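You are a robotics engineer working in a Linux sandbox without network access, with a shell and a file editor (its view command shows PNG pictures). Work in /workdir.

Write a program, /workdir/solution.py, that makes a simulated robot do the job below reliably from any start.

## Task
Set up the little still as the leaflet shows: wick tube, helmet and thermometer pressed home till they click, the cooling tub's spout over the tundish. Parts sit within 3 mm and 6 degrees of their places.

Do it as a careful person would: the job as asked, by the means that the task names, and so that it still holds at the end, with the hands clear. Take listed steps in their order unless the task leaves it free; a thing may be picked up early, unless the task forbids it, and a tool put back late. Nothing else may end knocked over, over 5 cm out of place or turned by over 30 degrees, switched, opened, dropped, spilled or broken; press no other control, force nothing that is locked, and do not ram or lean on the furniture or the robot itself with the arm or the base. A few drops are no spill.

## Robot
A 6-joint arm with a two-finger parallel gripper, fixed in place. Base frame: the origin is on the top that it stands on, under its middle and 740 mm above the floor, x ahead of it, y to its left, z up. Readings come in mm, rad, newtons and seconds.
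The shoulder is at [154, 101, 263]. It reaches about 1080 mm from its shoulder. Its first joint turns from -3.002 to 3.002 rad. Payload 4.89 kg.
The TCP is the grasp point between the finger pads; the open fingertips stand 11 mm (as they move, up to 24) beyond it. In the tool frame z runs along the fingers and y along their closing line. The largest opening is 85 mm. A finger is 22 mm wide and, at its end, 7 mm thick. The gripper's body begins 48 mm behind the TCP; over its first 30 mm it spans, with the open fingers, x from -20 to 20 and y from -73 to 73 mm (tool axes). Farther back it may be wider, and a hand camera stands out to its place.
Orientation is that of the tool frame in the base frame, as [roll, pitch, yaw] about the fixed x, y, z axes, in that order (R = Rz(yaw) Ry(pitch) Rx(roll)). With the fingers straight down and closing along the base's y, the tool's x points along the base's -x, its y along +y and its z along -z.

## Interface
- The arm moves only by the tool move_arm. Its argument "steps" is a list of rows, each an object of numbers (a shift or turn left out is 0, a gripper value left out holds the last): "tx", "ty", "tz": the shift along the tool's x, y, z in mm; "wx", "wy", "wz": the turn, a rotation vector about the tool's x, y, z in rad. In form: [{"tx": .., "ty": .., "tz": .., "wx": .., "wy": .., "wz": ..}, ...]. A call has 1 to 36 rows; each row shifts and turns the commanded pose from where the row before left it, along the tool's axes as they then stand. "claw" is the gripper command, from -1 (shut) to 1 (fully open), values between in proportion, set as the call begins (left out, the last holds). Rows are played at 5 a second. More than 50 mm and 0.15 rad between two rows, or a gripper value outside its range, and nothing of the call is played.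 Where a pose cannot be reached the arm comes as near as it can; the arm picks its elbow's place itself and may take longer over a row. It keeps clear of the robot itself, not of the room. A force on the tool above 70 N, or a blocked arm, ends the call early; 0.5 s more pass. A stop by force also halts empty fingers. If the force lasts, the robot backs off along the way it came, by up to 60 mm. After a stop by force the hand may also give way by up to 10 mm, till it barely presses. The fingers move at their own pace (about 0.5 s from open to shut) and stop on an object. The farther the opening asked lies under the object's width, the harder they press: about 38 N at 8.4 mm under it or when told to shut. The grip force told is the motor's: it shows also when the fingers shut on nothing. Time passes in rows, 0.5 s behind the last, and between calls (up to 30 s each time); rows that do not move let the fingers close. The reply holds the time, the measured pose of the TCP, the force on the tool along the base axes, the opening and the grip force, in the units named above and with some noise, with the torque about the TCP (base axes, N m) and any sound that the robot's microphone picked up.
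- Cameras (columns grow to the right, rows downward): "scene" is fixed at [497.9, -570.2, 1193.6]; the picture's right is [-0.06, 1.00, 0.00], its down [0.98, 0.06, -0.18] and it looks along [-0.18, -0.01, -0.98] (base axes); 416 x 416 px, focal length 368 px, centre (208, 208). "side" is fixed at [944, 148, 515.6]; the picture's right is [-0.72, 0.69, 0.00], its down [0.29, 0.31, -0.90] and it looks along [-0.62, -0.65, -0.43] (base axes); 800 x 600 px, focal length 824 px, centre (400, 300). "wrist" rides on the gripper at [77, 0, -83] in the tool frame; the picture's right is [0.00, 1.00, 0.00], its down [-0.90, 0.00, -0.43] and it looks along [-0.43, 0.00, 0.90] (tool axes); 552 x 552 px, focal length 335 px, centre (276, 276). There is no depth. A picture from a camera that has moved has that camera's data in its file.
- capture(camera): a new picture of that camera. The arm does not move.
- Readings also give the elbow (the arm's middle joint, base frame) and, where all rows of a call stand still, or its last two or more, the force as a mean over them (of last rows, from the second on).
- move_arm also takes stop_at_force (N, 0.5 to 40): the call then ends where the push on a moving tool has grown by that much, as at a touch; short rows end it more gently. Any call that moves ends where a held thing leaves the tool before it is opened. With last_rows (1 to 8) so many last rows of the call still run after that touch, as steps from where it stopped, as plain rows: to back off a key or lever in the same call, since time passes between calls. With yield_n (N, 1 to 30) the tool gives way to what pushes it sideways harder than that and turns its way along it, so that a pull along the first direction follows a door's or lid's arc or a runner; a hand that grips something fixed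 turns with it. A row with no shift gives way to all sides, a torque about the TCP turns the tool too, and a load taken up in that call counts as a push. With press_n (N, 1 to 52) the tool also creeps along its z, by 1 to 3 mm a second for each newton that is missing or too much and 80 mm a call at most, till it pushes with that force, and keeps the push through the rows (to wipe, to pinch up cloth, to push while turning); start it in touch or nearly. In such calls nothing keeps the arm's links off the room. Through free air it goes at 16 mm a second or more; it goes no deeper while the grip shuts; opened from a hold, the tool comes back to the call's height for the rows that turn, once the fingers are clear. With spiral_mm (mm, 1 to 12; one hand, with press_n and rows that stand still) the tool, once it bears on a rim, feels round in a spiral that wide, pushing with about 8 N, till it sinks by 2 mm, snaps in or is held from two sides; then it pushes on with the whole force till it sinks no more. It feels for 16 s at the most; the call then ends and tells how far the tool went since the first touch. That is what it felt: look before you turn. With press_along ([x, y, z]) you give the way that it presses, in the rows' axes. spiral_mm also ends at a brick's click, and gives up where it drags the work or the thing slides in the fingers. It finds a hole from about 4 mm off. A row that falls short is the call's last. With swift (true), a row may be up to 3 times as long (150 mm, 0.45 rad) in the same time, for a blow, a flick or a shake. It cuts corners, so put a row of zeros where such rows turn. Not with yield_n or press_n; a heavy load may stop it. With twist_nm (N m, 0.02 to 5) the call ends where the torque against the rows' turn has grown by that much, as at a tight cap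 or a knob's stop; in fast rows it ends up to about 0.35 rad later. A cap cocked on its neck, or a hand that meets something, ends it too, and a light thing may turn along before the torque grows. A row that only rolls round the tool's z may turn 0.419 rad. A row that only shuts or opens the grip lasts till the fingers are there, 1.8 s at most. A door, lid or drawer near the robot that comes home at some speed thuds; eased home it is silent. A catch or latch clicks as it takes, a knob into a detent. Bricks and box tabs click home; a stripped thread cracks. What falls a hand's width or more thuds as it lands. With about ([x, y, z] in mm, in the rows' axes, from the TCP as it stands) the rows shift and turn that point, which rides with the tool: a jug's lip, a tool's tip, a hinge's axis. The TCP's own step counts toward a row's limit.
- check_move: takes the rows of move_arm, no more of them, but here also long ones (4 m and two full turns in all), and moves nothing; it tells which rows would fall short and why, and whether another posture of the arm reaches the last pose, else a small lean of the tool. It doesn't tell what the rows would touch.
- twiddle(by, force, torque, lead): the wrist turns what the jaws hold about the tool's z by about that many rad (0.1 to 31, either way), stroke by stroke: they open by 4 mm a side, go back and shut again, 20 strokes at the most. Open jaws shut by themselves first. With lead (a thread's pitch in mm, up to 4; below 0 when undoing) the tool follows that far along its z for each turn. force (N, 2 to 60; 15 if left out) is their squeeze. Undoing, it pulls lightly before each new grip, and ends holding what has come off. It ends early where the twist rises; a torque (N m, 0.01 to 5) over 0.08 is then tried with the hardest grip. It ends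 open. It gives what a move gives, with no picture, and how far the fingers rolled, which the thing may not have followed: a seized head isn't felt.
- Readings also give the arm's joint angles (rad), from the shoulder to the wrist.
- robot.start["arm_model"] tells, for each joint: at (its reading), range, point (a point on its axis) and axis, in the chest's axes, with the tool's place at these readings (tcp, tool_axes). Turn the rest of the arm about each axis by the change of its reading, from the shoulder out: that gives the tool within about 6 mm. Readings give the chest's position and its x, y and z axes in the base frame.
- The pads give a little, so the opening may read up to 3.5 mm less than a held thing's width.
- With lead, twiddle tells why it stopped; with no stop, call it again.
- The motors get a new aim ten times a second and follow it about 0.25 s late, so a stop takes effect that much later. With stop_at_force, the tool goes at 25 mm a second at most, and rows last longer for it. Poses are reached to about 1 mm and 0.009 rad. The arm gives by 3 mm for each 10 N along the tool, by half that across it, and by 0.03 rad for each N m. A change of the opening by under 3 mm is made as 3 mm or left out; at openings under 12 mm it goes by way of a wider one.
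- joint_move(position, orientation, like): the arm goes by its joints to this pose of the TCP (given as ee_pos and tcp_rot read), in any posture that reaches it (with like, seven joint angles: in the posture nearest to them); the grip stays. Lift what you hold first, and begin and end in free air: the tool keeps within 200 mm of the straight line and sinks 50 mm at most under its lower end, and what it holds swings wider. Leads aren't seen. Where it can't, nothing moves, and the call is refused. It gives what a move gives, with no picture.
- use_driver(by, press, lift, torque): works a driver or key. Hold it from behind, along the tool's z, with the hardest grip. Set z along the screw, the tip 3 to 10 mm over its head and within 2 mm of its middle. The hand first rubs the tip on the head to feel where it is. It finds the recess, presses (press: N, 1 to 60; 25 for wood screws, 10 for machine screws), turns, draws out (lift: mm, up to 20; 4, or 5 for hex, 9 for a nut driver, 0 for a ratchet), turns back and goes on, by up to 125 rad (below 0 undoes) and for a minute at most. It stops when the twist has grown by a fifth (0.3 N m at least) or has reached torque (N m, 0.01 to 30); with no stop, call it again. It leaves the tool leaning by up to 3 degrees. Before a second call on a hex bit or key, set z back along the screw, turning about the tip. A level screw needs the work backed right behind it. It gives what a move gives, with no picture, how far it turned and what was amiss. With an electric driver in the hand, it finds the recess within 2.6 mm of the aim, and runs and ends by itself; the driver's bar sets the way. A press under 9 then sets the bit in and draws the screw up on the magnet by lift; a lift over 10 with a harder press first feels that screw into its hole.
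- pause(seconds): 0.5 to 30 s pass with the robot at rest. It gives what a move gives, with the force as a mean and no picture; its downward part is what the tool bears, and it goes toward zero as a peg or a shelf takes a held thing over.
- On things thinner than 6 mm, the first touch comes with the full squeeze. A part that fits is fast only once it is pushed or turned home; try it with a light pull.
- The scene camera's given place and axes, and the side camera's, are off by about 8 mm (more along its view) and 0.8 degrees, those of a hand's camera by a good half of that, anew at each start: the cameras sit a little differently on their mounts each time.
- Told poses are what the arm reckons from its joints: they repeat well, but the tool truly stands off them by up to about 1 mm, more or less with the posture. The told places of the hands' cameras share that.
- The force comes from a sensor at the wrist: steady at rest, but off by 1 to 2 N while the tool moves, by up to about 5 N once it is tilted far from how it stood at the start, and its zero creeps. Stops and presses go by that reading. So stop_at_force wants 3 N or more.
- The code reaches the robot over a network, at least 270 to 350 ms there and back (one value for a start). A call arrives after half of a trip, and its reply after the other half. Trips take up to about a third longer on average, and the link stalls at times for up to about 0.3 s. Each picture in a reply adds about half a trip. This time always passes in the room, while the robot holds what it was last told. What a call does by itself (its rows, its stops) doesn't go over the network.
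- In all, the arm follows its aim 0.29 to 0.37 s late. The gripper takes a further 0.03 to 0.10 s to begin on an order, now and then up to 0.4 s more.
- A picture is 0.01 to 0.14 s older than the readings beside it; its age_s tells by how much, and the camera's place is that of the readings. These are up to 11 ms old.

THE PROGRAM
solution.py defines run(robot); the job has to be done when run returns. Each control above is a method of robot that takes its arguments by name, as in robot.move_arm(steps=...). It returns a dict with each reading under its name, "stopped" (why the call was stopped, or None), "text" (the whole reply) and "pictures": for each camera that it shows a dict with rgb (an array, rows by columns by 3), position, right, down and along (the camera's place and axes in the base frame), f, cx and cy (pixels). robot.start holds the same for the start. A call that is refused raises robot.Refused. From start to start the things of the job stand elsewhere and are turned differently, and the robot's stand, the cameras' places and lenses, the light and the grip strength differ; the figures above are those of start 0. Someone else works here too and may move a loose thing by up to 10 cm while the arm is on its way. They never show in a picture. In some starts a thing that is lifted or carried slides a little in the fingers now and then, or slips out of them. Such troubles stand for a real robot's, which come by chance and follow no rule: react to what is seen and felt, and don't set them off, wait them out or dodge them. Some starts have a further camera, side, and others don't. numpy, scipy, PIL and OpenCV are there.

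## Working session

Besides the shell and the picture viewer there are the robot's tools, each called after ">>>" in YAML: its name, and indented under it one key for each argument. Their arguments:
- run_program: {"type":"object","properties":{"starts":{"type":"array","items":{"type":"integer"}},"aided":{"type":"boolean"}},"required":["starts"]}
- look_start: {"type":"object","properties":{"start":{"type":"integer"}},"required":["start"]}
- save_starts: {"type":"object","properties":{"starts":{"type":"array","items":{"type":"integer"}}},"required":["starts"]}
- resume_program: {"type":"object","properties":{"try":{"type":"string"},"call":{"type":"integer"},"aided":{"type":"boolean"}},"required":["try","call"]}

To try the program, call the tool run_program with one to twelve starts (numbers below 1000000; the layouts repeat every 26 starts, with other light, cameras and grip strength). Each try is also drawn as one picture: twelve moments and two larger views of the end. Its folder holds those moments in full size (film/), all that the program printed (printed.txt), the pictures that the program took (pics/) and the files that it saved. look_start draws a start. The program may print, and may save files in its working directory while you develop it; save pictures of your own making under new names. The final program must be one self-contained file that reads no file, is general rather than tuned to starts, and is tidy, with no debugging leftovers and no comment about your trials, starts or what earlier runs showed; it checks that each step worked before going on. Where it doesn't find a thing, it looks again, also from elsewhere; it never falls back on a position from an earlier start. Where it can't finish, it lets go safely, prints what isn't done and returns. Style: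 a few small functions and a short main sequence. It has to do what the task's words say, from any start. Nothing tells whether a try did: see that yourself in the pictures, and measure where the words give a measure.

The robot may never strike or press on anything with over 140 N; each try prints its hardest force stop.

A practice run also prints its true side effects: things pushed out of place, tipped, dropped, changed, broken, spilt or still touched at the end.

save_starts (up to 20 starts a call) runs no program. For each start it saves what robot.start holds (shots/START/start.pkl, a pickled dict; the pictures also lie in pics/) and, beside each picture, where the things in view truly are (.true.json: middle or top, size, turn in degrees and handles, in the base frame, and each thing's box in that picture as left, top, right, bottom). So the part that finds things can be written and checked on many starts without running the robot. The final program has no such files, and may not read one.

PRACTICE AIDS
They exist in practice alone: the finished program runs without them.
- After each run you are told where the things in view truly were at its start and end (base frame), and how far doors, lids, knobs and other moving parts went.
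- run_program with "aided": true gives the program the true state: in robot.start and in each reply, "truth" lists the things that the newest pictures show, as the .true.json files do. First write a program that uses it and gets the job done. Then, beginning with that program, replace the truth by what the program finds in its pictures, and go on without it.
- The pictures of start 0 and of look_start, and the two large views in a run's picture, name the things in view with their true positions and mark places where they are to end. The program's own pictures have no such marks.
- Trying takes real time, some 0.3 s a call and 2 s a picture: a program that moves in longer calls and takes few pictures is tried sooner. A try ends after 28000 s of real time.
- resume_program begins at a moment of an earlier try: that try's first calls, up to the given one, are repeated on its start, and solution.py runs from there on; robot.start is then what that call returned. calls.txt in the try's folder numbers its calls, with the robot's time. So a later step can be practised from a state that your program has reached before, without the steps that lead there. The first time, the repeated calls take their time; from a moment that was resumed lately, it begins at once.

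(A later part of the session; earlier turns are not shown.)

```bash
cd /workdir; ls -d runs/014*; ls -la runs/014*/ | head -40; cut -c1-230 runs/014_start41/trace.txt | sed -n '18,400p'
```

```text
runs/014_start10
runs/014_start23
runs/014_start32
runs/014_start4
runs/014_start41
runs/014_start8
runs/014_start10/:
total 104
drwxr-xr-x  4 agent agent  4096 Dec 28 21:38 .
drwxr-xr-x 40 agent agent  4096 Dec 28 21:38 ..
drwxr-xr-x  2 agent agent  4096 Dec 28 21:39 .link
drwxr-xr-x  2 agent agent  4096 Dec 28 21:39 pics
-rw-r--r--  1 agent agent     0 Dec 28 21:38 printed.txt
-rw-r--r--  1 agent agent 83030 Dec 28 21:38 solution.py
-rw-r--r--  1 agent agent    94 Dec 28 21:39 trace.txt

runs/014_start23/:
total 104
drwxr-xr-x  4 agent agent  4096 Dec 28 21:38 .
drwxr-xr-x 40 agent agent  4096 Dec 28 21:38 ..
drwxr-xr-x  2 agent agent  4096 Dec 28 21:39 .link
drwxr-xr-x  2 agent agent  4096 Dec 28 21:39 pics
-rw-r--r--  1 agent agent     0 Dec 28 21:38 printed.txt
-rw-r--r--  1 agent agent 83030 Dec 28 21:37 solution.py
-rw-r--r--  1 agent agent    94 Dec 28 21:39 trace.txt

runs/014_start32/:
total 104
drwxr-xr-x  4 agent agent  4096 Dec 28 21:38 .
drwxr-xr-x 40 agent agent  4096 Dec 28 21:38 ..
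drwxr-xr-x  2 agent agent  4096 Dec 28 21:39 .link
drwxr-xr-x  2 agent agent  4096 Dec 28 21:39 pics
-rw-r--r--  1 agent agent     0 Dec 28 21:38 printed.txt
-rw-r--r--  1 agent agent 83030 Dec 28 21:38 solution.py
-rw-r--r--  1 agent agent    94 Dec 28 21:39 trace.txt

runs/014_start4/:
total 104
drwxr-xr-x  4 agent agent  4096 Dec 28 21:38 .
drwxr-xr-x 40 agent agent  4096 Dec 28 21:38 ..
drwxr-xr-x  2 agent agent  4096 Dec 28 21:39 .link
drwxr-xr-x  2 agent agent  4096 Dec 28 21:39 pics
-rw-r--r--  1 agent agent     0 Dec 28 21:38 printed.txt
-rw-r--r--  1 agent agent 83030 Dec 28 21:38 solution.py
-rw-r--r--  1 agent agent    94 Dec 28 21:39 trace.txt

#41      thermometer err [ 2.7 -0.7  0. ] tilt 0.0/0
#41   find_everything mount [ 3.6  2.4 -0.4] board [ 253.6 -558.8] leaflet [ -41.3 -918.9] [-39.0, -918.0, 133.0] rack [228.   73.9   0. ] 134s
#41 == burner 130.3
#41   plan_move cost 4.7 w 44 lift 14 lean 0/0 at [ 434.2 -822.6   30.8]
#47   locate 0.61 moved [-0.6  0.6  0. ] err [ 0.7 -1.  -0.5] tilt 0.0/0
#53   locate 0.54 moved [-0.1 -0.1  0. ] err [ 0.5 -1.1 -0.5] tilt 0.0/0
#59   take width 44.1 F [-0.2  0.  -0.8]
#63   check_hold 0.36 d [-0.   0.1 -0.1] [ 0. -0. -0.] err [ 0.8 -0.6 -0.4] tilt 0.7/1
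#63   sight_mouth base board [-0.2  0. ]
#68   lower True [-0.1  0.2 -0. ]
#73   misfit 0.40 score 0.52 d [ 0.8 -0.1  0.4] err [ 2.1 -0.3 -0.1] tilt 0.1/0
#73   sight_mouth burner [-0. -0.]
#73 PRINT burner: in place
#73 == wick tube 209.1
#73   plan_move cost 8.8 w 16 lift 14 lean 0/0 at [ 329.4 -179.6   33.1] 30s
#78   locate 0.63 moved [-0.5  1.   0. ] err [ 0.9  0.4 -0.5] tilt 0.0/0
#84   locate 0.71 moved [0.4 0.  0. ] err [ 1.3  0.4 -0.5] tilt 0.0/0
#90   take width 16.1 F [ 0.4  0.5 -0.7]
#95   check_hold TROUBLE it does not lie in the fingers as it should
#95   put TROUBLE it does not lie in the fingers as it should
#95 PRINT wick tube: it does not lie in the fingers as it should
#101   set_down 
#101   let_go 
#105   locate 0.63 moved [-0.4  0.8  0. ] err [ 0.4  0.5 -1. ] tilt 0.2/0
#105   study 
#105   plan_move cost 9.6 w 16 lift 17 lean 0/0 at [ 328.3 -178.5   32.6] 29s
#108   locate 0.57 moved [-0.2 -0.2  0. ] err [ 0.2  0.3 -1. ] tilt 0.2/0
#114   locate 0.68 moved [-0.3  0.   0. ] err [-0.1  0.4 -1. ] tilt 0.2/0
#120   take width 15.7 F [ 0.3  0.6 -0.7]
#125   check_hold 0.66 d [-0.1  0.1 -0.7] [-0.  -0.1  0. ] err [-0.1  0.2  0.5] tilt 0.1/0
#125   sight_mouth burner [-1.2  0.3]
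#130   lower True [0.3 0.1 1. ]
#135    MOVE wick tube:follow<shift<press<put [] wrist_force: [-1.0, 5.5, 22.9] | gripper_width: 15.7 | heard: snap
#139   press clicked True sank [-0.3  0.2 -1.1] calls 9 F [ 1.4 -1.2  4.6]
#145   misfit 0.75 score 0.56 d [ 0.8 -1.4 -0.8] err [ 1.7 -1.4 -0.9] tilt 0.1/0
#145   sight_mouth wick tube [-0. -0.]
#145 PRINT wick tube: in place
#145 == trivet 429.4
#145   plan_move cost 3.4 w 14.5 lift 14 lean 30/30 at [  224.4 -1004.9    78.4]
#149   locate 0.51 moved [1.6 0.6 0. ] err [ 2.  -0.5  0. ] tilt 0.0/0 yaw -0.2
#155   locate 0.48 moved [0.1 0.2 0. ] err [ 2.1 -0.3  0. ] tilt 0.0/0 yaw -0.2
#161   take width 13.6 F [-0.2  1.  -1.7]
#168   check_hold 0.23 d [-0.3 -0.1 -0.1] [ 0.1 -0.1 -0.1] err [ 0.9 -0.   0.2] tilt 0.1/0 yaw -1.2
#168   sight_mouth base board [ 1.  -0.1]
#173   lower True [-0.1  0.2  0.3]
#178   misfit 0.27 score 0.48 d [ 0.6 -0.  -0. ] err [ 1.9 -1.3 -0. ] tilt 0.3/0 yaw -0.4
#178   sight_mouth trivet [-0. -0.]
#178 PRINT trivet: in place
#178 == boiler 507.1
#178   plan_move cost 0.8 w 56 lift 14 lean 0/0 at [ 243.6 -806.2   78.6]
#181   locate 0.67 moved [0.4 1.3 0. ] err [1.1 0.1 0. ] tilt 0.0/0
#187   locate 0.56 moved [0.2 0.2 0. ] err [1.2 0.3 0. ] tilt 0.0/0
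#193   take width 55.6 F [ 0.3  0.1 -3.8]
#198   check_hold 0.49 d [ 0.1  0.  -0.2] [0.  0.1 0. ] err [ 1.4 -0.4  0.4] tilt 0.1/0
#198   sight_mouth trivet [-0.2  0.1]
#203   lower True [0.1 0.  0.2]
#208   misfit 0.12 score 0.60 d [-0.3 -0.1 -0.1] err [ 0.5 -0.2 -0.1] tilt 0.3/0
#208   sight_mouth boiler [0.  0.1]
#208 PRINT boiler: in place
#208 == sieve 570.1
#208   plan_move cost 3.5 w 12 lift 14 lean 0/0 at [ 428.6 -539.3   45.2]
#212   locate 0.64 moved [0.3 1.3 0. ] err [ 1.9 -1.  -0.5] tilt 0.0/0
#218    TRUTH MOVED sieve [427.0, -537.0, 16.0] [463.0, -448.0, 16.0] 0
#218   locate TROUBLE it is not where it was
#218   take TROUBLE it is not where it was
#218 PRINT sieve: it is not where it was
#219   let_go 
#224   locate TROUBLE it is not where it was
#232   identify found [('sieve', 0.66)] missing []
#232   search 
#236   locate 0.61 moved [0.  0.4 0. ] err [ 1.9 -0.1 -0.5] tilt 0.0/0
#236   study 
#236   plan_move cost 4.3 w 12 lift 14 lean 0/0 at [ 464.9 -448.1   45.2]
#239   locate 0.66 moved [ 0.3 -0.2  0. ] err [ 2.3 -0.3 -0.5] tilt 0.0/0
#245   locate 0.58 moved [ 0.1 -0.1  0. ] err [ 2.4 -0.5 -0.5] tilt 0.0/0
#251   take width 11.5 F [ 0.6  0.3 -1.3]
#255   check_hold 0.61 d [-0.   0.   0.3] [-0.  -0.1  0. ] err [1.7 0.  0. ] tilt 0.3/0
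#255   sight_mouth boiler [0.2 0.1]
#260   lower True [-0.   0.6 -0.2]
#265   misfit 0.17 score 0.47 d [ 0.1 -0.2  0.3] err [ 1.7 -0.1  0.7] tilt 0.2/0
#265   sight_mouth sieve [ 0.1 -0.2]
#265 PRINT sieve: in place
#265 == helmet 719.2
#265   plan_move cost 4.0 w 20 lift 14 lean 30/30 at [ 314.  -968.8   78.6]
#268   locate 0.70 moved [1.2 0.3 0. ] err [ 2.1 -1.   0. ] tilt 0.0/0
#274   locate 0.59 moved [ 0.  -0.2  0. ] err [ 2.2 -1.2  0. ] tilt 0.0/0
#280   take width 19.6 F [ 0.1  1.  -1.1]
#284   check_hold 0.31 d [-0.1  0.2 -0.2] [-0.1 -0.   0.2] err [ 0.8 -1.2  0.1] tilt 0.7/1
#284   sight_mouth boiler [ 0.1 -0. ]
#289   lower True [0.3 0.1 1.2]
#295    MOVE helmet:follow<shift<press<put [] wrist_force: [-1.1, 0.7, 22.8] | gripper_width: 19.6 | heard: snap
#299   press clicked True sank [-0.5 -0.4 -1.3] calls 10 F [-0.5  0.4  5.2]
#304   misfit 0.64 score 0.52 d [0.4 1.4 0.4] err [1.2 0.4 0.3] tilt 0.6/0
#304   sight_mouth helmet [-0. -0.]
#304 PRINT helmet: in place
#304 == flask 802.5
#304   plan_move cost 3.2 w 36 lift 14 lean 15/15 at [ 429.2 -617.1   34.4]
#307   locate 0.75 moved [-1.1  1.6  0. ] err [ 0.3 -0.5  0. ] tilt 0.0/0
#313   locate 0.60 moved [-0.1  0.2  0. ] err [ 0.2 -0.4  0. ] tilt 0.0/0
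#319   take width 35.3 F [ 0.8  0.3 -1.3]
#323   check_hold 0.55 d [-0.  -0.1  0. ] [ 0.  -0.1  0. ] err [ 0.3 -0.2  0.2] tilt 0.4/0
#323   sight_mouth base board [0.  0.3]
#329    MOVE flask:lower<put ['press_n', 'spiral_mm'] wrist_force: [1.6, 0.6, 0.4] | gripper_width: 35.3 | the tool went since the first touch: [-2.8, 1.6, -4.8] | stopped in row 5: it sank and bears again, or is held from two sid
#329   lower True [-2.9  1.5  0.1]
#336   misfit 0.83 score 0.55 d [-1.9 -0.1  0.7] err [ 1.2 -1.4  0.7] tilt 0.1/0
#336   sight_mouth flask [ 0. -0.]
#336 PRINT flask: in place
#336 == tundish 879.7
#336   plan_move cost 2.1 w 30 lift 14 lean 15/15 at [ 400.9 -146.3   39.3]
#340   locate 0.62 moved [-0.8 -0.4  0. ] err [ 0.9 -1.4 -0.4] tilt 0.0/0
#346   locate 0.60 moved [0.1 0.1 0. ] err [ 1.  -1.3 -0.4] tilt 0.0/0
#352   take width 29.7 F [ 0.7 -0.2 -0.9]
#357   check_hold 0.30 d [-0.   0.  -0.1] [ 0. -0.  0.] err [-0.1 -0.2 -0.1] tilt 0.2/1
#357   sight_mouth flask [-0.4 -0.2]
#362   lower True [-0.1  0.1  0.6]
#368   misfit 0.29 score 0.50 d [-0.1 -0.2  0.7] err [ 0.7 -1.8  0.9] tilt 0.3/4
#368   sight_mouth tundish [ 0.1 -0. ]
#368 PRINT tundish: in place
#368 == tub 950.9
#368   plan_move cost 1.1 w 58 lift 14 lean 0/0 at [ 422.8 -363.    63.1]
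#371   locate 0.48 moved [-0.7  1.7  0. ] err [ 1.2 -0.1  0. ] tilt 0.0/0 yaw 0.0
#377   locate 0.50 moved [0.4 0.3 0. ] err [1.6 0.3 0. ] tilt 0.0/0 yaw -0.2
#383   take width 58.1 F [ 0.2 -0.2 -2.5]
#388   check_hold 0.26 d [-0.  -0.  -0.1] [ 0.  -0.  -0.1] err [-0.5  0.   0.3] tilt 0.3/0 yaw 0.3
#388   sight_mouth base board [-0.3 -0.1]
#394    MOVE tub:lower<put ['press_n', 'spiral_mm'] wrist_force: [-5.2, -8.5, 4.8] | gripper_width: 58.1 | the tool went since the first touch: [-0.8, 2.9, -0.7]
#394   lower True [-1.8  2.9 -0.1]
#399   misfit 0.57 score 0.53 d [-0.5  1.   0.7] err [ 1.2 -1.2  0.7] tilt 0.3/0 yaw -0.0
#399   sight_mouth tub [-0.1  0. ]
#399 PRINT tub: in place
#399 == worm 1041.7
#399   plan_move cost 2.2 w 20.4 lift 14 lean 0/0 at [ 313.7 -371.5   92.1]
#402   locate 0.35 moved [0.2 1.  0. ] err [ 0.9 -0.6  0. ] tilt 0.0/0
#408   locate 0.44 moved [0.2 0.2 0. ] err [ 1.1 -0.4  0. ] tilt 0.0/0
#414   take width 20.3 F [ 0.9  0.1 -2.1]
#419   check_hold 0.39 d [-0.1  0.  -0.4] [-0. -0.  0.] err [ 0.9 -0.5  0.3] tilt 0.6/1
#419   sight_mouth tub [0.1 1.1]
#424   lower True [-0.2 -0.1 -0.2]
#429   misfit 0.82 score 0.29 d [ 0.2 -0.5 -1.9] err [ 1.4 -0.2 -1.3] tilt 0.2/0
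#429   sight_mouth worm [0.1 0. ]
#429 PRINT worm: in place
#429 == swan neck 1113.5
#429   plan_move cost 2.2 w 8.8 lift 35 lean 15/15 at [ 180.9 -272.    95. ]
#432   locate 0.80 moved [ 0.8 -0.9  0. ] err [ 2.  -1.9 -0.7] tilt 0.0/0 yaw -0.2
#435   locate 0.80 moved [-0.3  0.   0. ] err [ 1.8 -1.8 -0.7] tilt 0.0/0 yaw -0.2
#441   take width 8.8 F [ 0.7 -0.2 -2.9]
#445   check_hold 0.27 d [ 0.  -1.5 -0. ] [-0.2 -0.   1.3] err [ 1.1 -2.5 -0.3] tilt 0.4/1 yaw -1.1
#445   sight_mouth helmet [0. 0.]
#445   sight_mouth worm [ 0.1 -0. ]
#450   lower True [ 0.3 -0.4 -0.9]
#455   misfit 1.19 score 0.57 d [ 0.2 -0.1 -2.9] err [ 1.9 -1.5 -1.9] tilt 0.1/0 yaw -0.8
#455 PRINT swan neck: it does not sit right
#456   let_go 
#461   locate 0.53 moved [-0.   0.2  0. ] err [ 1.  -1.3 -1.9] tilt 0.1/0 yaw -0.1
#461   study 
#461   plan_move cost 4.5 w 8.8 lift 41 lean 15/15 at [ 241.4 -581.   246.2]
#464   locate 0.71 moved [ 0. -4.  0.] err [ 2.2 -5.3 -1.9] tilt 0.1/0 yaw -0.9
#470   locate 0.64 moved [-0.1 -3.3  0. ] err [ 2.1 -8.6 -1.9] tilt 0.1/0 yaw -1.0
#470   take TROUBLE it has moved
#470 PRINT swan neck: it has moved
#471   let_go 
#476   locate 0.61 moved [-2.   5.4  0. ] err [-0.2 -3.2 -1.9] tilt 0.1/0 yaw -0.7
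#476   study 
#476   plan_move cost 15.4 w 8.8 lift 41 lean 15/15 at [ 239.9 -590.2  246.2]
#480   locate 0.42 moved [2.4 1.4 0. ] err [ 1.  -1.8 -1.9] tilt 0.1/0 yaw 0.2
#486   locate 0.42 moved [-0.4 -4.4  0. ] err [ 0.6 -6.2 -1.9] tilt 0.1/0 yaw 0.1
#492   take width 8.8 F [ 1.1 -0.3 -2.7]
#494   check_hold 0.50 d [ 0.  -0.6  0. ] [-0.1  0.   0.6] err [ 1.8 -6.6 -3.1] tilt 0.4/1 yaw -0.8
#494   sight_mouth helmet [0. 0.]
#494   sight_mouth worm [0.1 0. ]
#499   lower True [ 0.  -0.4 -2.6]
#504   misfit 1.02 score 0.62 d [ 0.2 -2.  -1.4] err [ 2.  -2.4 -0.4] tilt 0.1/0 yaw -0.6
#504   sight_mouth swan neck [-0. -0.]
#504 PRINT swan neck: in place
#504 == thermometer 1293.3
#504   plan_move cost 2.0 w 28 lift 14 lean 0/0 at [ 396.7 -221.7   32.9]
#507   locate 0.70 moved [-1.8  1.1  0. ] err [0.9 0.4 0. ] tilt 0.0/0
#513   locate 0.71 moved [0.1 0.3 0. ] err [1.  0.7 0. ] tilt 0.0/0
#519   take width 27.6 F [ 0.8 -0.3 -1. ]
#525   check_hold 0.72 d [-0.1  0.  -0.3] [ 0.  -0.2  0. ] err [0.9 0.1 0.1] tilt 0.3/0
#525   sight_mouth swan neck [-0.6  1.2]
#530   lower True [0.2 0.2 7.3]
#536    MOVE thermometer:follow<shift<press<put [] wrist_force: [1.4, 1.7, 9.8] | gripper_width: 27.6 | heard: snap
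#539   press clicked True sank [-0.3 -0.2 -6.2] calls 9 F [ 0.9 -0.7  4.3]
#545   misfit 0.64 score 0.54 d [-0.9  0.5  1.1] err [ 1.1 -0.2 -0.1] tilt 0.3/2
#545   sight_mouth thermometer [-0.  0.]
#545 PRINT thermometer: in place
#545 END 1381.2 285.978445684
```

```bash
cd /workdir; ls; wc -l src/*; ls runs | tail -20
```

```text
__pycache__
data
dev
logs
pics
runs
shots
solution.py
src
start0
view
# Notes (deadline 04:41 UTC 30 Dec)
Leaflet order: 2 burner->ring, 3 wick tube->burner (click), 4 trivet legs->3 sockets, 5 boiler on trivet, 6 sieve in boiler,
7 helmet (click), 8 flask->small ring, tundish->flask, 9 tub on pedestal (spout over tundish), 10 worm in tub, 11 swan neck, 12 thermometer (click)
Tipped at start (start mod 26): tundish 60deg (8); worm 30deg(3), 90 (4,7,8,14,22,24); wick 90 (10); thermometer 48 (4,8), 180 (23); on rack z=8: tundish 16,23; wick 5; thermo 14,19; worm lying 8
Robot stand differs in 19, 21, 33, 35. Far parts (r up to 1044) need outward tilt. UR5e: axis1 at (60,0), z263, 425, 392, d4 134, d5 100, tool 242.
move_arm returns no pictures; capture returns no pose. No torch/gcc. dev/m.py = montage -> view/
claw is a call argument. Commanded pose persists between calls (after force stop it lies where the tool got). Fingertip beyond TCP: w85:11, 70:16.3, 50:21, 30:23.9, 0:23.9. Table z=0.
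Files >40MB get lost on restarts; run pics may vanish too. Truth 'centre' is bbox centre (tub body = centre+17*(-sin yaw,cos yaw); spout along local -y).
Grip widths: burner 44, boiler neck 56, sieve knob 11.7, helmet collar 20, flask 36, tundish 30, worm collar 20.5, thermo 27.5, trivet ring radial 12.8, pipe 8.8
   92 src/a_head.py
  140 src/b_model.py
  180 src/c_parts.py
  238 src/d_view.py
  195 src/e_find.py
  107 src/f_arm.py
  208 src/g_plan.py
  148 src/h_move.py
  128 src/i_look.py
  182 src/j_job.py
 1618 total
010_start68
010_start74
011_start0
011_start12
012_start26
012_start27
012_start32
012_start37
012_start39
012_start41
013_start2
013_start21
013_start32
013_start8
014_start10
014_start23
014_start32
014_start4
014_start41
014_start8
```

```bash
cd /workdir; cat src/a_head.py src/b_model.py src/c_parts.py
```

```text
"""Sets up the little still in the leaflet's order.

Every part has a surface model. The wrist camera, calibrated on the base board, fits these
models to edges and colours; grasps and paths are chosen clear of everything that was found.
Lengths are in mm, angles in rad, and poses are 4 x 4 matrices in the robot's base frame.
"""
import copy
import itertools
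from contextlib import suppress
from dataclasses import dataclass, replace
from functools import lru_cache

import cv2
import numpy as np
from scipy import ndimage
from scipy.optimize import linear_sum_assignment
from scipy.spatial import ConvexHull
from scipy.spatial.transform import Rotation

UP = np.array([0.0, 0.0, 1.0])


class Trouble(Exception):
    """A step did not work out."""


# ---------------------------------------------------------------- poses

def frame(at=(0, 0, 0), turn=(0, 0, 0)):
    """The pose at a point, turned by a rotation vector."""
    pose = np.eye(4)
    pose[:3, :3] = cv2.Rodrigues(np.array(turn, float))[0]
    pose[:3, 3] = at
    return pose


def spin(angle):
    return frame(turn=(0, 0, angle))


def pitch(angle):
    return frame(turn=(0, angle, 0))


def raised(pose, height):
    return frame((0, 0, height)) @ pose


def backed(tool, distance):
    return tool @ frame((0, 0, -distance))


def apply(pose, points):
    return np.asarray(points) @ pose[:3, :3].T + pose[:3, 3]


def inverse(pose):
    return np.linalg.inv(pose)


def unit(vectors):
    return vectors / (np.linalg.norm(vectors, axis=-1, keepdims=True) + 1e-12)


def turn_between(a, b):
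    """The rotation vector from pose a to pose b, in a's axes."""
    return cv2.Rodrigues(a[:3, :3].T @ b[:3, :3])[0].ravel()


def apart(a, b):
    """The distance and the angle between two poses."""
    return np.linalg.norm(a[:3, 3] - b[:3, 3]), np.linalg.norm(turn_between(a, b))


def tilt_of(pose):
    return np.arccos(np.clip(pose[2, 2], -1, 1))


def heading(vector):
    return np.arctan2(vector[1], vector[0])


def wrap(angle, period=2 * np.pi):
    return (angle + period / 2) % period - period / 2


def spread(weights, count):
    """Indices of `count` samples, evenly spread by weight."""
    total = np.cumsum(weights)
    return np.searchsorted(total, (np.arange(count) + 0.5) / count * total[-1])


# ---------------------------------------------------------------- surface models

WOOD, BROWN, COPPER, BRASS, PALE, GREEN, BLUE, DARK = range(8)


def resample(path, step):
    """Points along a polyline, its corners kept, and the leg that each gap belongs to."""
    path = np.array(path, float)
    counts = np.ceil(np.linalg.norm(np.diff(path, axis=0), axis=1) / step).astype(int)
    points = [np.linspace(a, b, n, endpoint=False) for a, b, n in zip(path, path[1:], counts)]
    return np.vstack(points + [path[-1:]]), np.repeat(np.arange(len(counts)), counts)


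def lathe(profile, paint, at=(0, 0, 0), step=0.8):
    """A (radius, height) profile turned round z; `paint` is one colour, or one for each leg."""
    points, legs = resample(profile, step)
    angle = np.linspace(0, 2 * np.pi, max(24, int(2 * np.pi * points[:, 0].max() / step)) + 1)
    radius, height = points[:, :1], points[:, 1:]
    grid = np.dstack([radius * np.cos(angle), radius * np.sin(angle), height + 0 * angle])
    return grid + at, np.broadcast_to(paint, len(profile) - 1)[legs]


def tube(path, radius, paint, across=(0, 1, 0)):
    """A round tube along a path that never runs in the direction `across`."""
    points, _ = resample(path, 0.8)
    along = unit(np.gradient(points, axis=0))
    u = unit(np.cross(along, across))
    angle = np.linspace(0, 2 * np.pi, 25)[:, None]
    ring = u[:, None] * np.cos(angle) + np.cross(along, u)[:, None] * np.sin(angle)
    return points[:, None] + radius * ring, np.full(len(points) - 1, paint)


def slab(length, width, height, paint, pose=np.eye(4), bevel=0.1, step=2.0):
    """A box that stands on the xy plane of `pose`."""
    half = np.array([length, width]) / 2
    outline, _ = resample(np.array([(1, 1), (-1, 1), (-1, -1), (1, -1), (1, 1)]) * half, step)
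    middle = half.min() - 0.1
    rows, _ = resample([(middle, 0), (0, 0), (0, height - bevel), (bevel, height), (middle, height)], step)
    grid = np.array([np.c_[outline * (1 - inset / half), np.full(len(outline), z)] for inset, z in rows])
    return apply(pose, grid), np.full(len(rows) - 1, paint)


def facets(grid, paint):
    """The faces of a closed grid, and its edges with the normals on either side."""
    cross = np.cross(grid[:-1, 1:] - grid[1:, :-1], grid[1:, 1:] - grid[:-1, :-1])
    normal = unit(cross)
    paint = np.broadcast_to(paint[:, None], normal.shape[:2])
    centre = (grid[:-1, 1:] + grid[1:, :-1] + grid[1:, 1:] + grid[:-1, :-1]) / 4
    faces = np.dstack([centre, normal, np.linalg.norm(cross, axis=2) / 2, paint])
    rings = np.dstack([grid[1:-1, :-1], grid[1:-1, 1:], normal[:-1], normal[1:], paint[:-1] != paint[1:]])
    ribs = np.dstack([grid[:-1, :-1], grid[1:, :-1], normal, np.roll(normal, 1, axis=1), 0 * paint])
    return faces.reshape(-1, 8), np.vstack([rings.reshape(-1, 13), ribs.reshape(-1, 13)])


class Shape:
    """A rigid surface: tells its distance, its outline and colours as seen from a point, and what it hides."""

    def __init__(self, *pieces):
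        faces, edges = (np.vstack(group) for group in zip(*(facets(*piece) for piece in pieces)))
        self.read_faces(faces)
        self.read_edges(edges)
        self.lugs = self.portion(lambda points: self.distance(apply(spin(2.6), points)) > 1.5)
        self.round = not len(self.lugs.faces)

    def read_faces(self, faces):
        points = faces[:, :3]
        self.middle, self.half = (points.max(0) + points.min(0)) / 2, np.ptp(points, axis=0) / 2
        self.centroid = np.average(points, axis=0, weights=faces[:, 6])
        self.reach = np.linalg.norm(points - self.middle, axis=1).max()
        self.hull = points[ConvexHull(points).vertices]
        self.spacing = 2 + self.reach / 30
        spaced = np.unique((points // self.spacing) @ (1e6, 1e3, 1), return_index=True)[1]
        self.cloud, self.cloud_paints = points[spaced], faces[spaced, 7].astype(int)
        shuffled = faces[np.random.default_rng(0).permutation(len(faces))]
        paints = shuffled[:, 7].astype(int)
        self.faces = shuffled[spread(shuffled[:, 6] / np.sqrt(np.bincount(paints, shuffled[:, 6])[paints]), 400)]
        self.grain = max(1.0, self.reach / 75)
        self.low = points.min(0) - 8 * self.grain
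        cells = np.rint((points - self.low) / self.grain).astype(int)
        self.solid = np.zeros(cells.max(0) + 9, bool)
        self.solid[tuple(cells.T)] = True
        self.field = ndimage.distance_transform_edt(~self.solid, self.grain).astype(np.float32)

    def read_edges(self, edges):
        bend = np.sum(edges[:, 6:9] * edges[:, 9:12], axis=1)
        keep = (bend < 1 - 1e-6) | (edges[:, 12] > 0)
        edges, bend = edges[keep], bend[keep]
        self.at = (edges[:, :3] + edges[:, 3:6]) / 2
        self.run = edges[:, 3:6] - edges[:, :3]
        self.sides = np.stack([edges[:, 6:9], edges[:, 9:12]])
        self.planes = np.sum(self.sides * self.at, axis=2)
        self.crease = (bend < 0.85) | (edges[:, 12] > 0)

    def portion(self, wanted):
        """The same solid, with only the outline and the faces at the wanted points."""
        part, keep = copy.copy(self), wanted(self.at)
        part.at, part.run, part.crease = self.at[keep], self.run[keep], self.crease[keep]
        part.sides, part.planes = self.sides[:, keep], self.planes[:, keep]
        part.faces = self.faces[wanted(self.faces[:, :3])]
        return part

    def distance(self, points):
        """How far points lie from the surface. This and the next methods work in the shape's own frame."""
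        cells = (points - self.low) / self.grain
        inside = np.clip(cells, 0, np.subtract(self.solid.shape, 1))
        beyond = np.linalg.norm(cells - inside, axis=1) * self.grain
        return np.hypot(ndimage.map_coordinates(self.field, inside.T, order=1), beyond)

    def hides(self, points, eye):
        """Which points lie behind the surface."""
        rays = eye - points + 1e-6
        walls = (self.middle + np.outer((-1, 1), self.half + self.grain)[:, None] - points) / rays
        first, last = walls.min(axis=0).max(axis=1, initial=0), walls.max(axis=0).min(axis=1, initial=1)
        hidden = first < last
        if hidden.any():
            starts = (points + first[:, None] * rays - self.low)[hidden] / self.grain + 0.5
            runs = ((last - first)[:, None] * rays)[hidden] / self.grain
            shares = np.linspace(0, 1, int(np.abs(runs).max() / 0.6) + 2, dtype=np.float32)[1:, None, None]
            cells = (starts.T.astype(np.float32) + shares * runs.T.astype(np.float32)).astype(np.int32)
            hidden[hidden] = self.solid[cells[:, 0], cells[:, 1], cells[:, 2]].any(axis=0)
        return hidden

    def outline(self, eye, count):
        """Points and directions along the rims and limbs that show."""
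        front = self.sides @ eye > self.planes
        drawn = np.flatnonzero((front[0] != front[1]) | (self.crease & front[0]))
        drawn = drawn[spread(np.linalg.norm(self.run[drawn], axis=1), count)] if len(drawn) else drawn
        lifted = self.at[drawn] + 1.5 * self.grain * unit(self.sides[0, drawn] + self.sides[1, drawn])
        drawn = drawn[~self.hides(lifted, eye)]
        return self.at[drawn], unit(self.run[drawn])

    def patches(self, eye, up, count):
        """Points and paints on the faces that show, but for pale walls: they mirror the table."""
        faces = self.faces[:count]
        facing = np.sum(faces[:, 3:6] * unit(eye - faces[:, :3]), axis=1)
        faces = faces[(facing > 0.3) & ((faces[:, 7] != PALE) | (faces[:, 3:6] @ up > 0.3))]
        faces = faces[~self.hides(faces[:, :3] + 1.5 * self.grain * faces[:, 3:6], eye)]
        return faces[:, :3], faces[:, 7].astype(int)


# ---------------------------------------------------------------- the still's parts

ROUND = 24
BURNER_RING, PEDESTAL, FLASK_RING = (-72.5, 12.8, 0), (87.5, 12.8, 0), (87.5, -47.2, 0)


def ring(inner, outer, low, high, paint, at=(0, 0, 0), chamfer=1.0):
    profile = [(outer, low), (outer, high), (inner + chamfer, high), (inner, high - chamfer), (inner, low)]
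    return lathe(profile, paint, at)


def threefold(radius):
    return [(radius * np.cos(a), radius * np.sin(a), 0) for a in np.radians((90, 210, 330))]


def board_shape():
    screws = [lathe([(4.1, 16), (4.1, 17.7), (0, 17.7)], PALE, (x, y, 0)) for x in (-125.6, 125.6) for y in (-65.5, 65.5)]
    sockets = [ring(3.8, 7.9, 16, 25, BRASS, np.add(at, BURNER_RING)) for at in threefold(46)]
    pedestal = lathe([(20.8, 16), (12.7, 28), (12.7, 88.4), (33.6, 88.4), (33.6, 99), (31.1, 99), (29.6, 97.5),
                      (29.6, 92.3), (0, 92.3)], [BROWN] * 2 + [BRASS] * 6, PEDESTAL)
    return Shape(slab(274.5, 153.6, 16.2, BROWN, bevel=1.2), pedestal, *screws, *sockets,
                 ring(23.1, 27, 16, 22, BRASS, BURNER_RING), ring(19.4, 23.1, 16, 22, BRASS, FLASK_RING))


def rack_shape():
    sockets = [ring(outer - 4.5, outer, 8, top, WOOD, (x, -59.8, 0))
               for x, outer, top in ((-4, 7.2, 19), (51, 8.9, 13), (101, 8.4, 19), (169, 8.2, 18.5))]
    return Shape(slab(219, 105, 8, WOOD, frame((86, -32, 0)), 0.5, 1.5), *sockets,
                 ring(5, 9.7, 8, 58, WOOD), ring(5, 9.7, 8, 27.5, WOOD, (160, 0, 0)))


def leaflet_shape():
    sheet = frame((0, -96.5, 0), (1.135, 0, 0)) @ frame((0, 146, -2))
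    plan = slab(110, 66, 1, COPPER, sheet @ frame((141, -97.5, 2)), step=3)
    return Shape(slab(420, 292, 2, PALE, sheet, step=3), slab(420, 193, 2, PALE, step=3), plan)


def stand_shape():
    """The robot's own plate, foot and mast."""
    return Shape(slab(290, 456, 100, DARK, frame((12, 0, 0)), step=5),
                 lathe([(85, 100), (85, 340), (0, 340)], DARK, (60, 0, 0), step=5),
                 lathe([(27, 100), (27, 800), (0, 800)], DARK, (-85, -180, 0), step=5))


def wall_shape():
    return Shape(slab(2000, 20, 700, PALE, step=12))


def burner_shape():
    return Shape(lathe([(0, 0), (21, 0), (22, 1), (22, 20), (9.6, 26.5), (9.6, 31), (5.5, 31), (4.5, 29.6),
                        (4.5, 24), (0, 24)], PALE))


def wick_shape():
    return Shape(lathe([(0, 0), (3, 0), (4, 1), (4, 5.4), (8, 5.4), (8, 14.8), (2.8, 14.8), (2.8, 19), (0, 19)],
                       [BRASS] * 6 + [PALE] * 2, step=0.5))


def trivet_shape():
    legs = [lathe([(0, 0), (2, 0), (3, 1), (3, 62)], DARK, at) for at in threefold(46)]
    return Shape(lathe([(37, 62), (50, 62), (50, 70), (39, 70), (37, 68), (37, 62)], DARK), *legs)


def boiler_shape():
    return Shape(lathe([(0, 0), (34, 0), (36, 2), (36, 6), (45.5, 6), (49, 16), (49, 24.4), (49.6, 25), (49, 25.6),
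                        (48.5, 36), (42, 48), (28, 57), (28, 72), (24.5, 72), (23, 70.5), (23, 54), (20, 54),
                        (20, 40), (0, 20)], COPPER))


def sieve_shape():
    return Shape(lathe([(0, 0), (22, 0), (22, 3), (2.9, 3), (2.9, 20.4), (6, 20.4), (6, 31), (0, 31)], PALE))


def helmet_shape():
    return Shape(lathe([(0, 0), (21, 0), (22.4, 1.5), (22.4, 8), (25, 8), (28.5, 16), (29.6, 24), (27.5, 34),
                        (21.8, 44.2), (10.1, 52.5), (10.1, 70), (8, 70), (5, 66.8), (5, 52), (0, 52)],
                       [COPPER] * 9 + [BRASS] * 5))


def flask_shape():
    return Shape(lathe([(0, 0), (17.8, 0), (18, 1.5), (18, 26), (9, 36.3), (9, 44), (4.8, 44), (4.8, 30), (0, 30)], GREEN))


def tundish_shape():
    return Shape(lathe([(0, 0), (2.7, 0), (3.7, 1.5), (3.7, 12.8), (15.2, 22.6), (15.2, 31.1), (13.3, 31.1),
                        (13.3, 23.5), (1.7, 12.3), (0, 12.3)], [PALE] * 5 + [BLUE] + [PALE] * 3, step=0.6))


def tub_shape():
    body = lathe([(0, 0), (28, 0), (29, 1), (29, 68), (26.9, 68), (26.9, 6), (26.3, 4.3), (25, 3.3), (23, 3), (0, 3)],
                 [PALE] * 4 + [BLUE] * 5)
    spout = tube([(29, 0, 16.2), (54.6, 0, 14.8), (58.4, 0, 13.3), (59.8, 0, 10), (59.8, 0, 5.2)], 3, BRASS)
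    return Shape(body, spout, ring(3.5, 8.5, 3, 10.5, BRASS, chamfer=2.4))


def worm_shape():
    turns = np.linspace(0, 4, 49)
    helix = np.c_[18.1 * np.cos(2 * np.pi * turns), 18.1 * np.sin(2 * np.pi * turns), 13.6 + 9.9 * turns]
    collar = lathe([(0, 58), (3, 58), (3, 63.3), (10.1, 63.3), (10.1, 84), (8, 84), (5, 80.8), (5, 66), (0, 66)],
                   [COPPER] * 2 + [BRASS] * 6)
    return Shape(collar, tube([(0, 0, 10.8), *helix, (0, 0, 58.5)], 2.8, COPPER, UP),
                 lathe([(0, 0), (2, 0), (3, 1), (3, 12), (0, 13)], COPPER))


def pipe_shape():
    head = lathe([(0, 0), (3.5, 0), (4.3, 1), (4.3, 32.5), (7.5, 32.5), (7.5, 57.5), (4, 57.5), (2.5, 55.8),
                  (2.5, 46.5), (0, 46.5)], [COPPER] * 3 + [BRASS] * 6)
    bend = [(6, 0, 38.8), (60, 0, 42.7), (150.8, 0, 22.7), (156.5, 0, 18.5), (160, 0, 10.8), (160, 0, -31.5)]
    return Shape(head, tube(bend, 4.35, COPPER))


def thermometer_shape():
    return Shape(lathe([(0, 0), (1.4, 0), (2, 0.8), (2, 11), (14, 14), (14, 24), (0, 24)], PALE, step=0.6))


@dataclass(eq=False)
class Thing:
    """Something on the table; for a part, also how it is held and where it belongs."""
    name: str
    shape: Shape
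    grips: list = ()            # (pose whose y is the closing line, width, drawback)
    base: "Thing" = None        # what it is put on
    seat: tuple = (0, 0, 0)     # where its foot belongs, in the base's frame
    entry: float = 0.0          # how deep it sinks into its seat
    slack: float = 3.0          # if it first bears higher over its seat than this, it is on a rim
    fold: int = ROUND           # in how many turns about its axis it fits
    facing: float = 0.0         # its turn on its base
    bridges_to: "Thing" = None  # what takes its other end
    clicks: bool = False
    top: float = 0.0            # the height of its flat top, if parts may lie on it
    pose: np.ndarray = None

    @property
    def middle(self):
        return apply(self.pose, self.shape.middle)

    @property
    def home(self):
        """The pose in which it belongs."""
        at = apply(self.base.pose, self.seat)
        toward = self.bridges_to.pose[:3, 3] - at if self.bridges_to else self.base.pose[:3, 0]
        return frame(at) @ spin(heading(toward) + self.facing)

    def likenesses(self, pose):
        """The poses that are as good as this one."""
        return np.array([pose @ spin(2 * np.pi * k / self.fold) for k in range(self.fold)])

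    def nearest(self, pose, wanted):
        """Of the poses that are as good as this one, the one nearest to the wanted one."""
        turn = heading((inverse(pose) @ wanted)[:3, 0])
        return pose @ spin(turn if self.fold == ROUND else turn - wrap(turn, 2 * np.pi / self.fold))


def waist(height, width, drawback=0.0, turn=0.0):
    """A grip across a part's axis."""
    return frame((0, 0, height), (0, 0, turn)), width, drawback


def still_parts(board):
    """The parts in the leaflet's order."""
    circle = np.radians(np.arange(0, 360, 15))
    on_ring = [(spin(turn) @ frame((0, 42.8, 66)) @ spin(flip), 14.5, 0) for turn in circle[:8] for flip in (0, np.pi)]
    spout_in_sight = [waist(54, 58, 1.5 + 1.5 * np.cos(turn), turn) for turn in circle]
    on_bend = [(frame((x, 0, z), (0, 0, flip)) @ frame(turn=(roll, 0, 0)) @ pitch(np.pi / 2), 8.8, 0)
               for x, z in ((62, 42.2), (45, 41.6)) for flip in (0, np.pi) for roll in circle[::6]]
    burner = Thing("burner", burner_shape(), [waist(14, 44)], board, (*BURNER_RING[:2], 16), 6)
    wick = Thing("wick tube", wick_shape(), [waist(9.8, 16)], burner, (0, 0, 26), 5, clicks=True)
    trivet = Thing("trivet", trivet_shape(), on_ring, board, (*BURNER_RING[:2], 16), 9, fold=3)
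    boiler = Thing("boiler", boiler_shape(), [waist(66, 56)], trivet, (0, 0, 64), 6)
    sieve = Thing("sieve", sieve_shape(), [waist(26, 12)], boiler, (0, 0, 54), 18)
    helmet = Thing("helmet", helmet_shape(), [waist(62, 20), waist(24, 59, 2)], boiler, (0, 0, 62), 23, 6, clicks=True)
    flask = Thing("flask", flask_shape(), [waist(19, 36)], board, (*FLASK_RING[:2], 16), 6)
    tundish = Thing("tundish", tundish_shape(), [waist(26, 30)], flask, (0, 0, 30), 14)
    tub = Thing("tub", tub_shape(), spout_in_sight, board, (*PEDESTAL[:2], 92), 7, fold=1, facing=-np.pi / 2)
    worm = Thing("worm", worm_shape(), [waist(75, 20.4), waist(33, 42, 2)], tub, (0, 0, 4), 65)
    pipe = Thing("swan neck", pipe_shape(), on_bend, helmet, (0, 0, 51.5), 18, 6, fold=1, bridges_to=worm)
    thermometer = Thing("thermometer", thermometer_shape(), [waist(19, 28)], pipe, (0, 0, 46.5), 11, 9.5, clicks=True)
    return [burner, wick, trivet, boiler, sieve, helmet, flask, tundish, tub, worm, pipe, thermometer]
```

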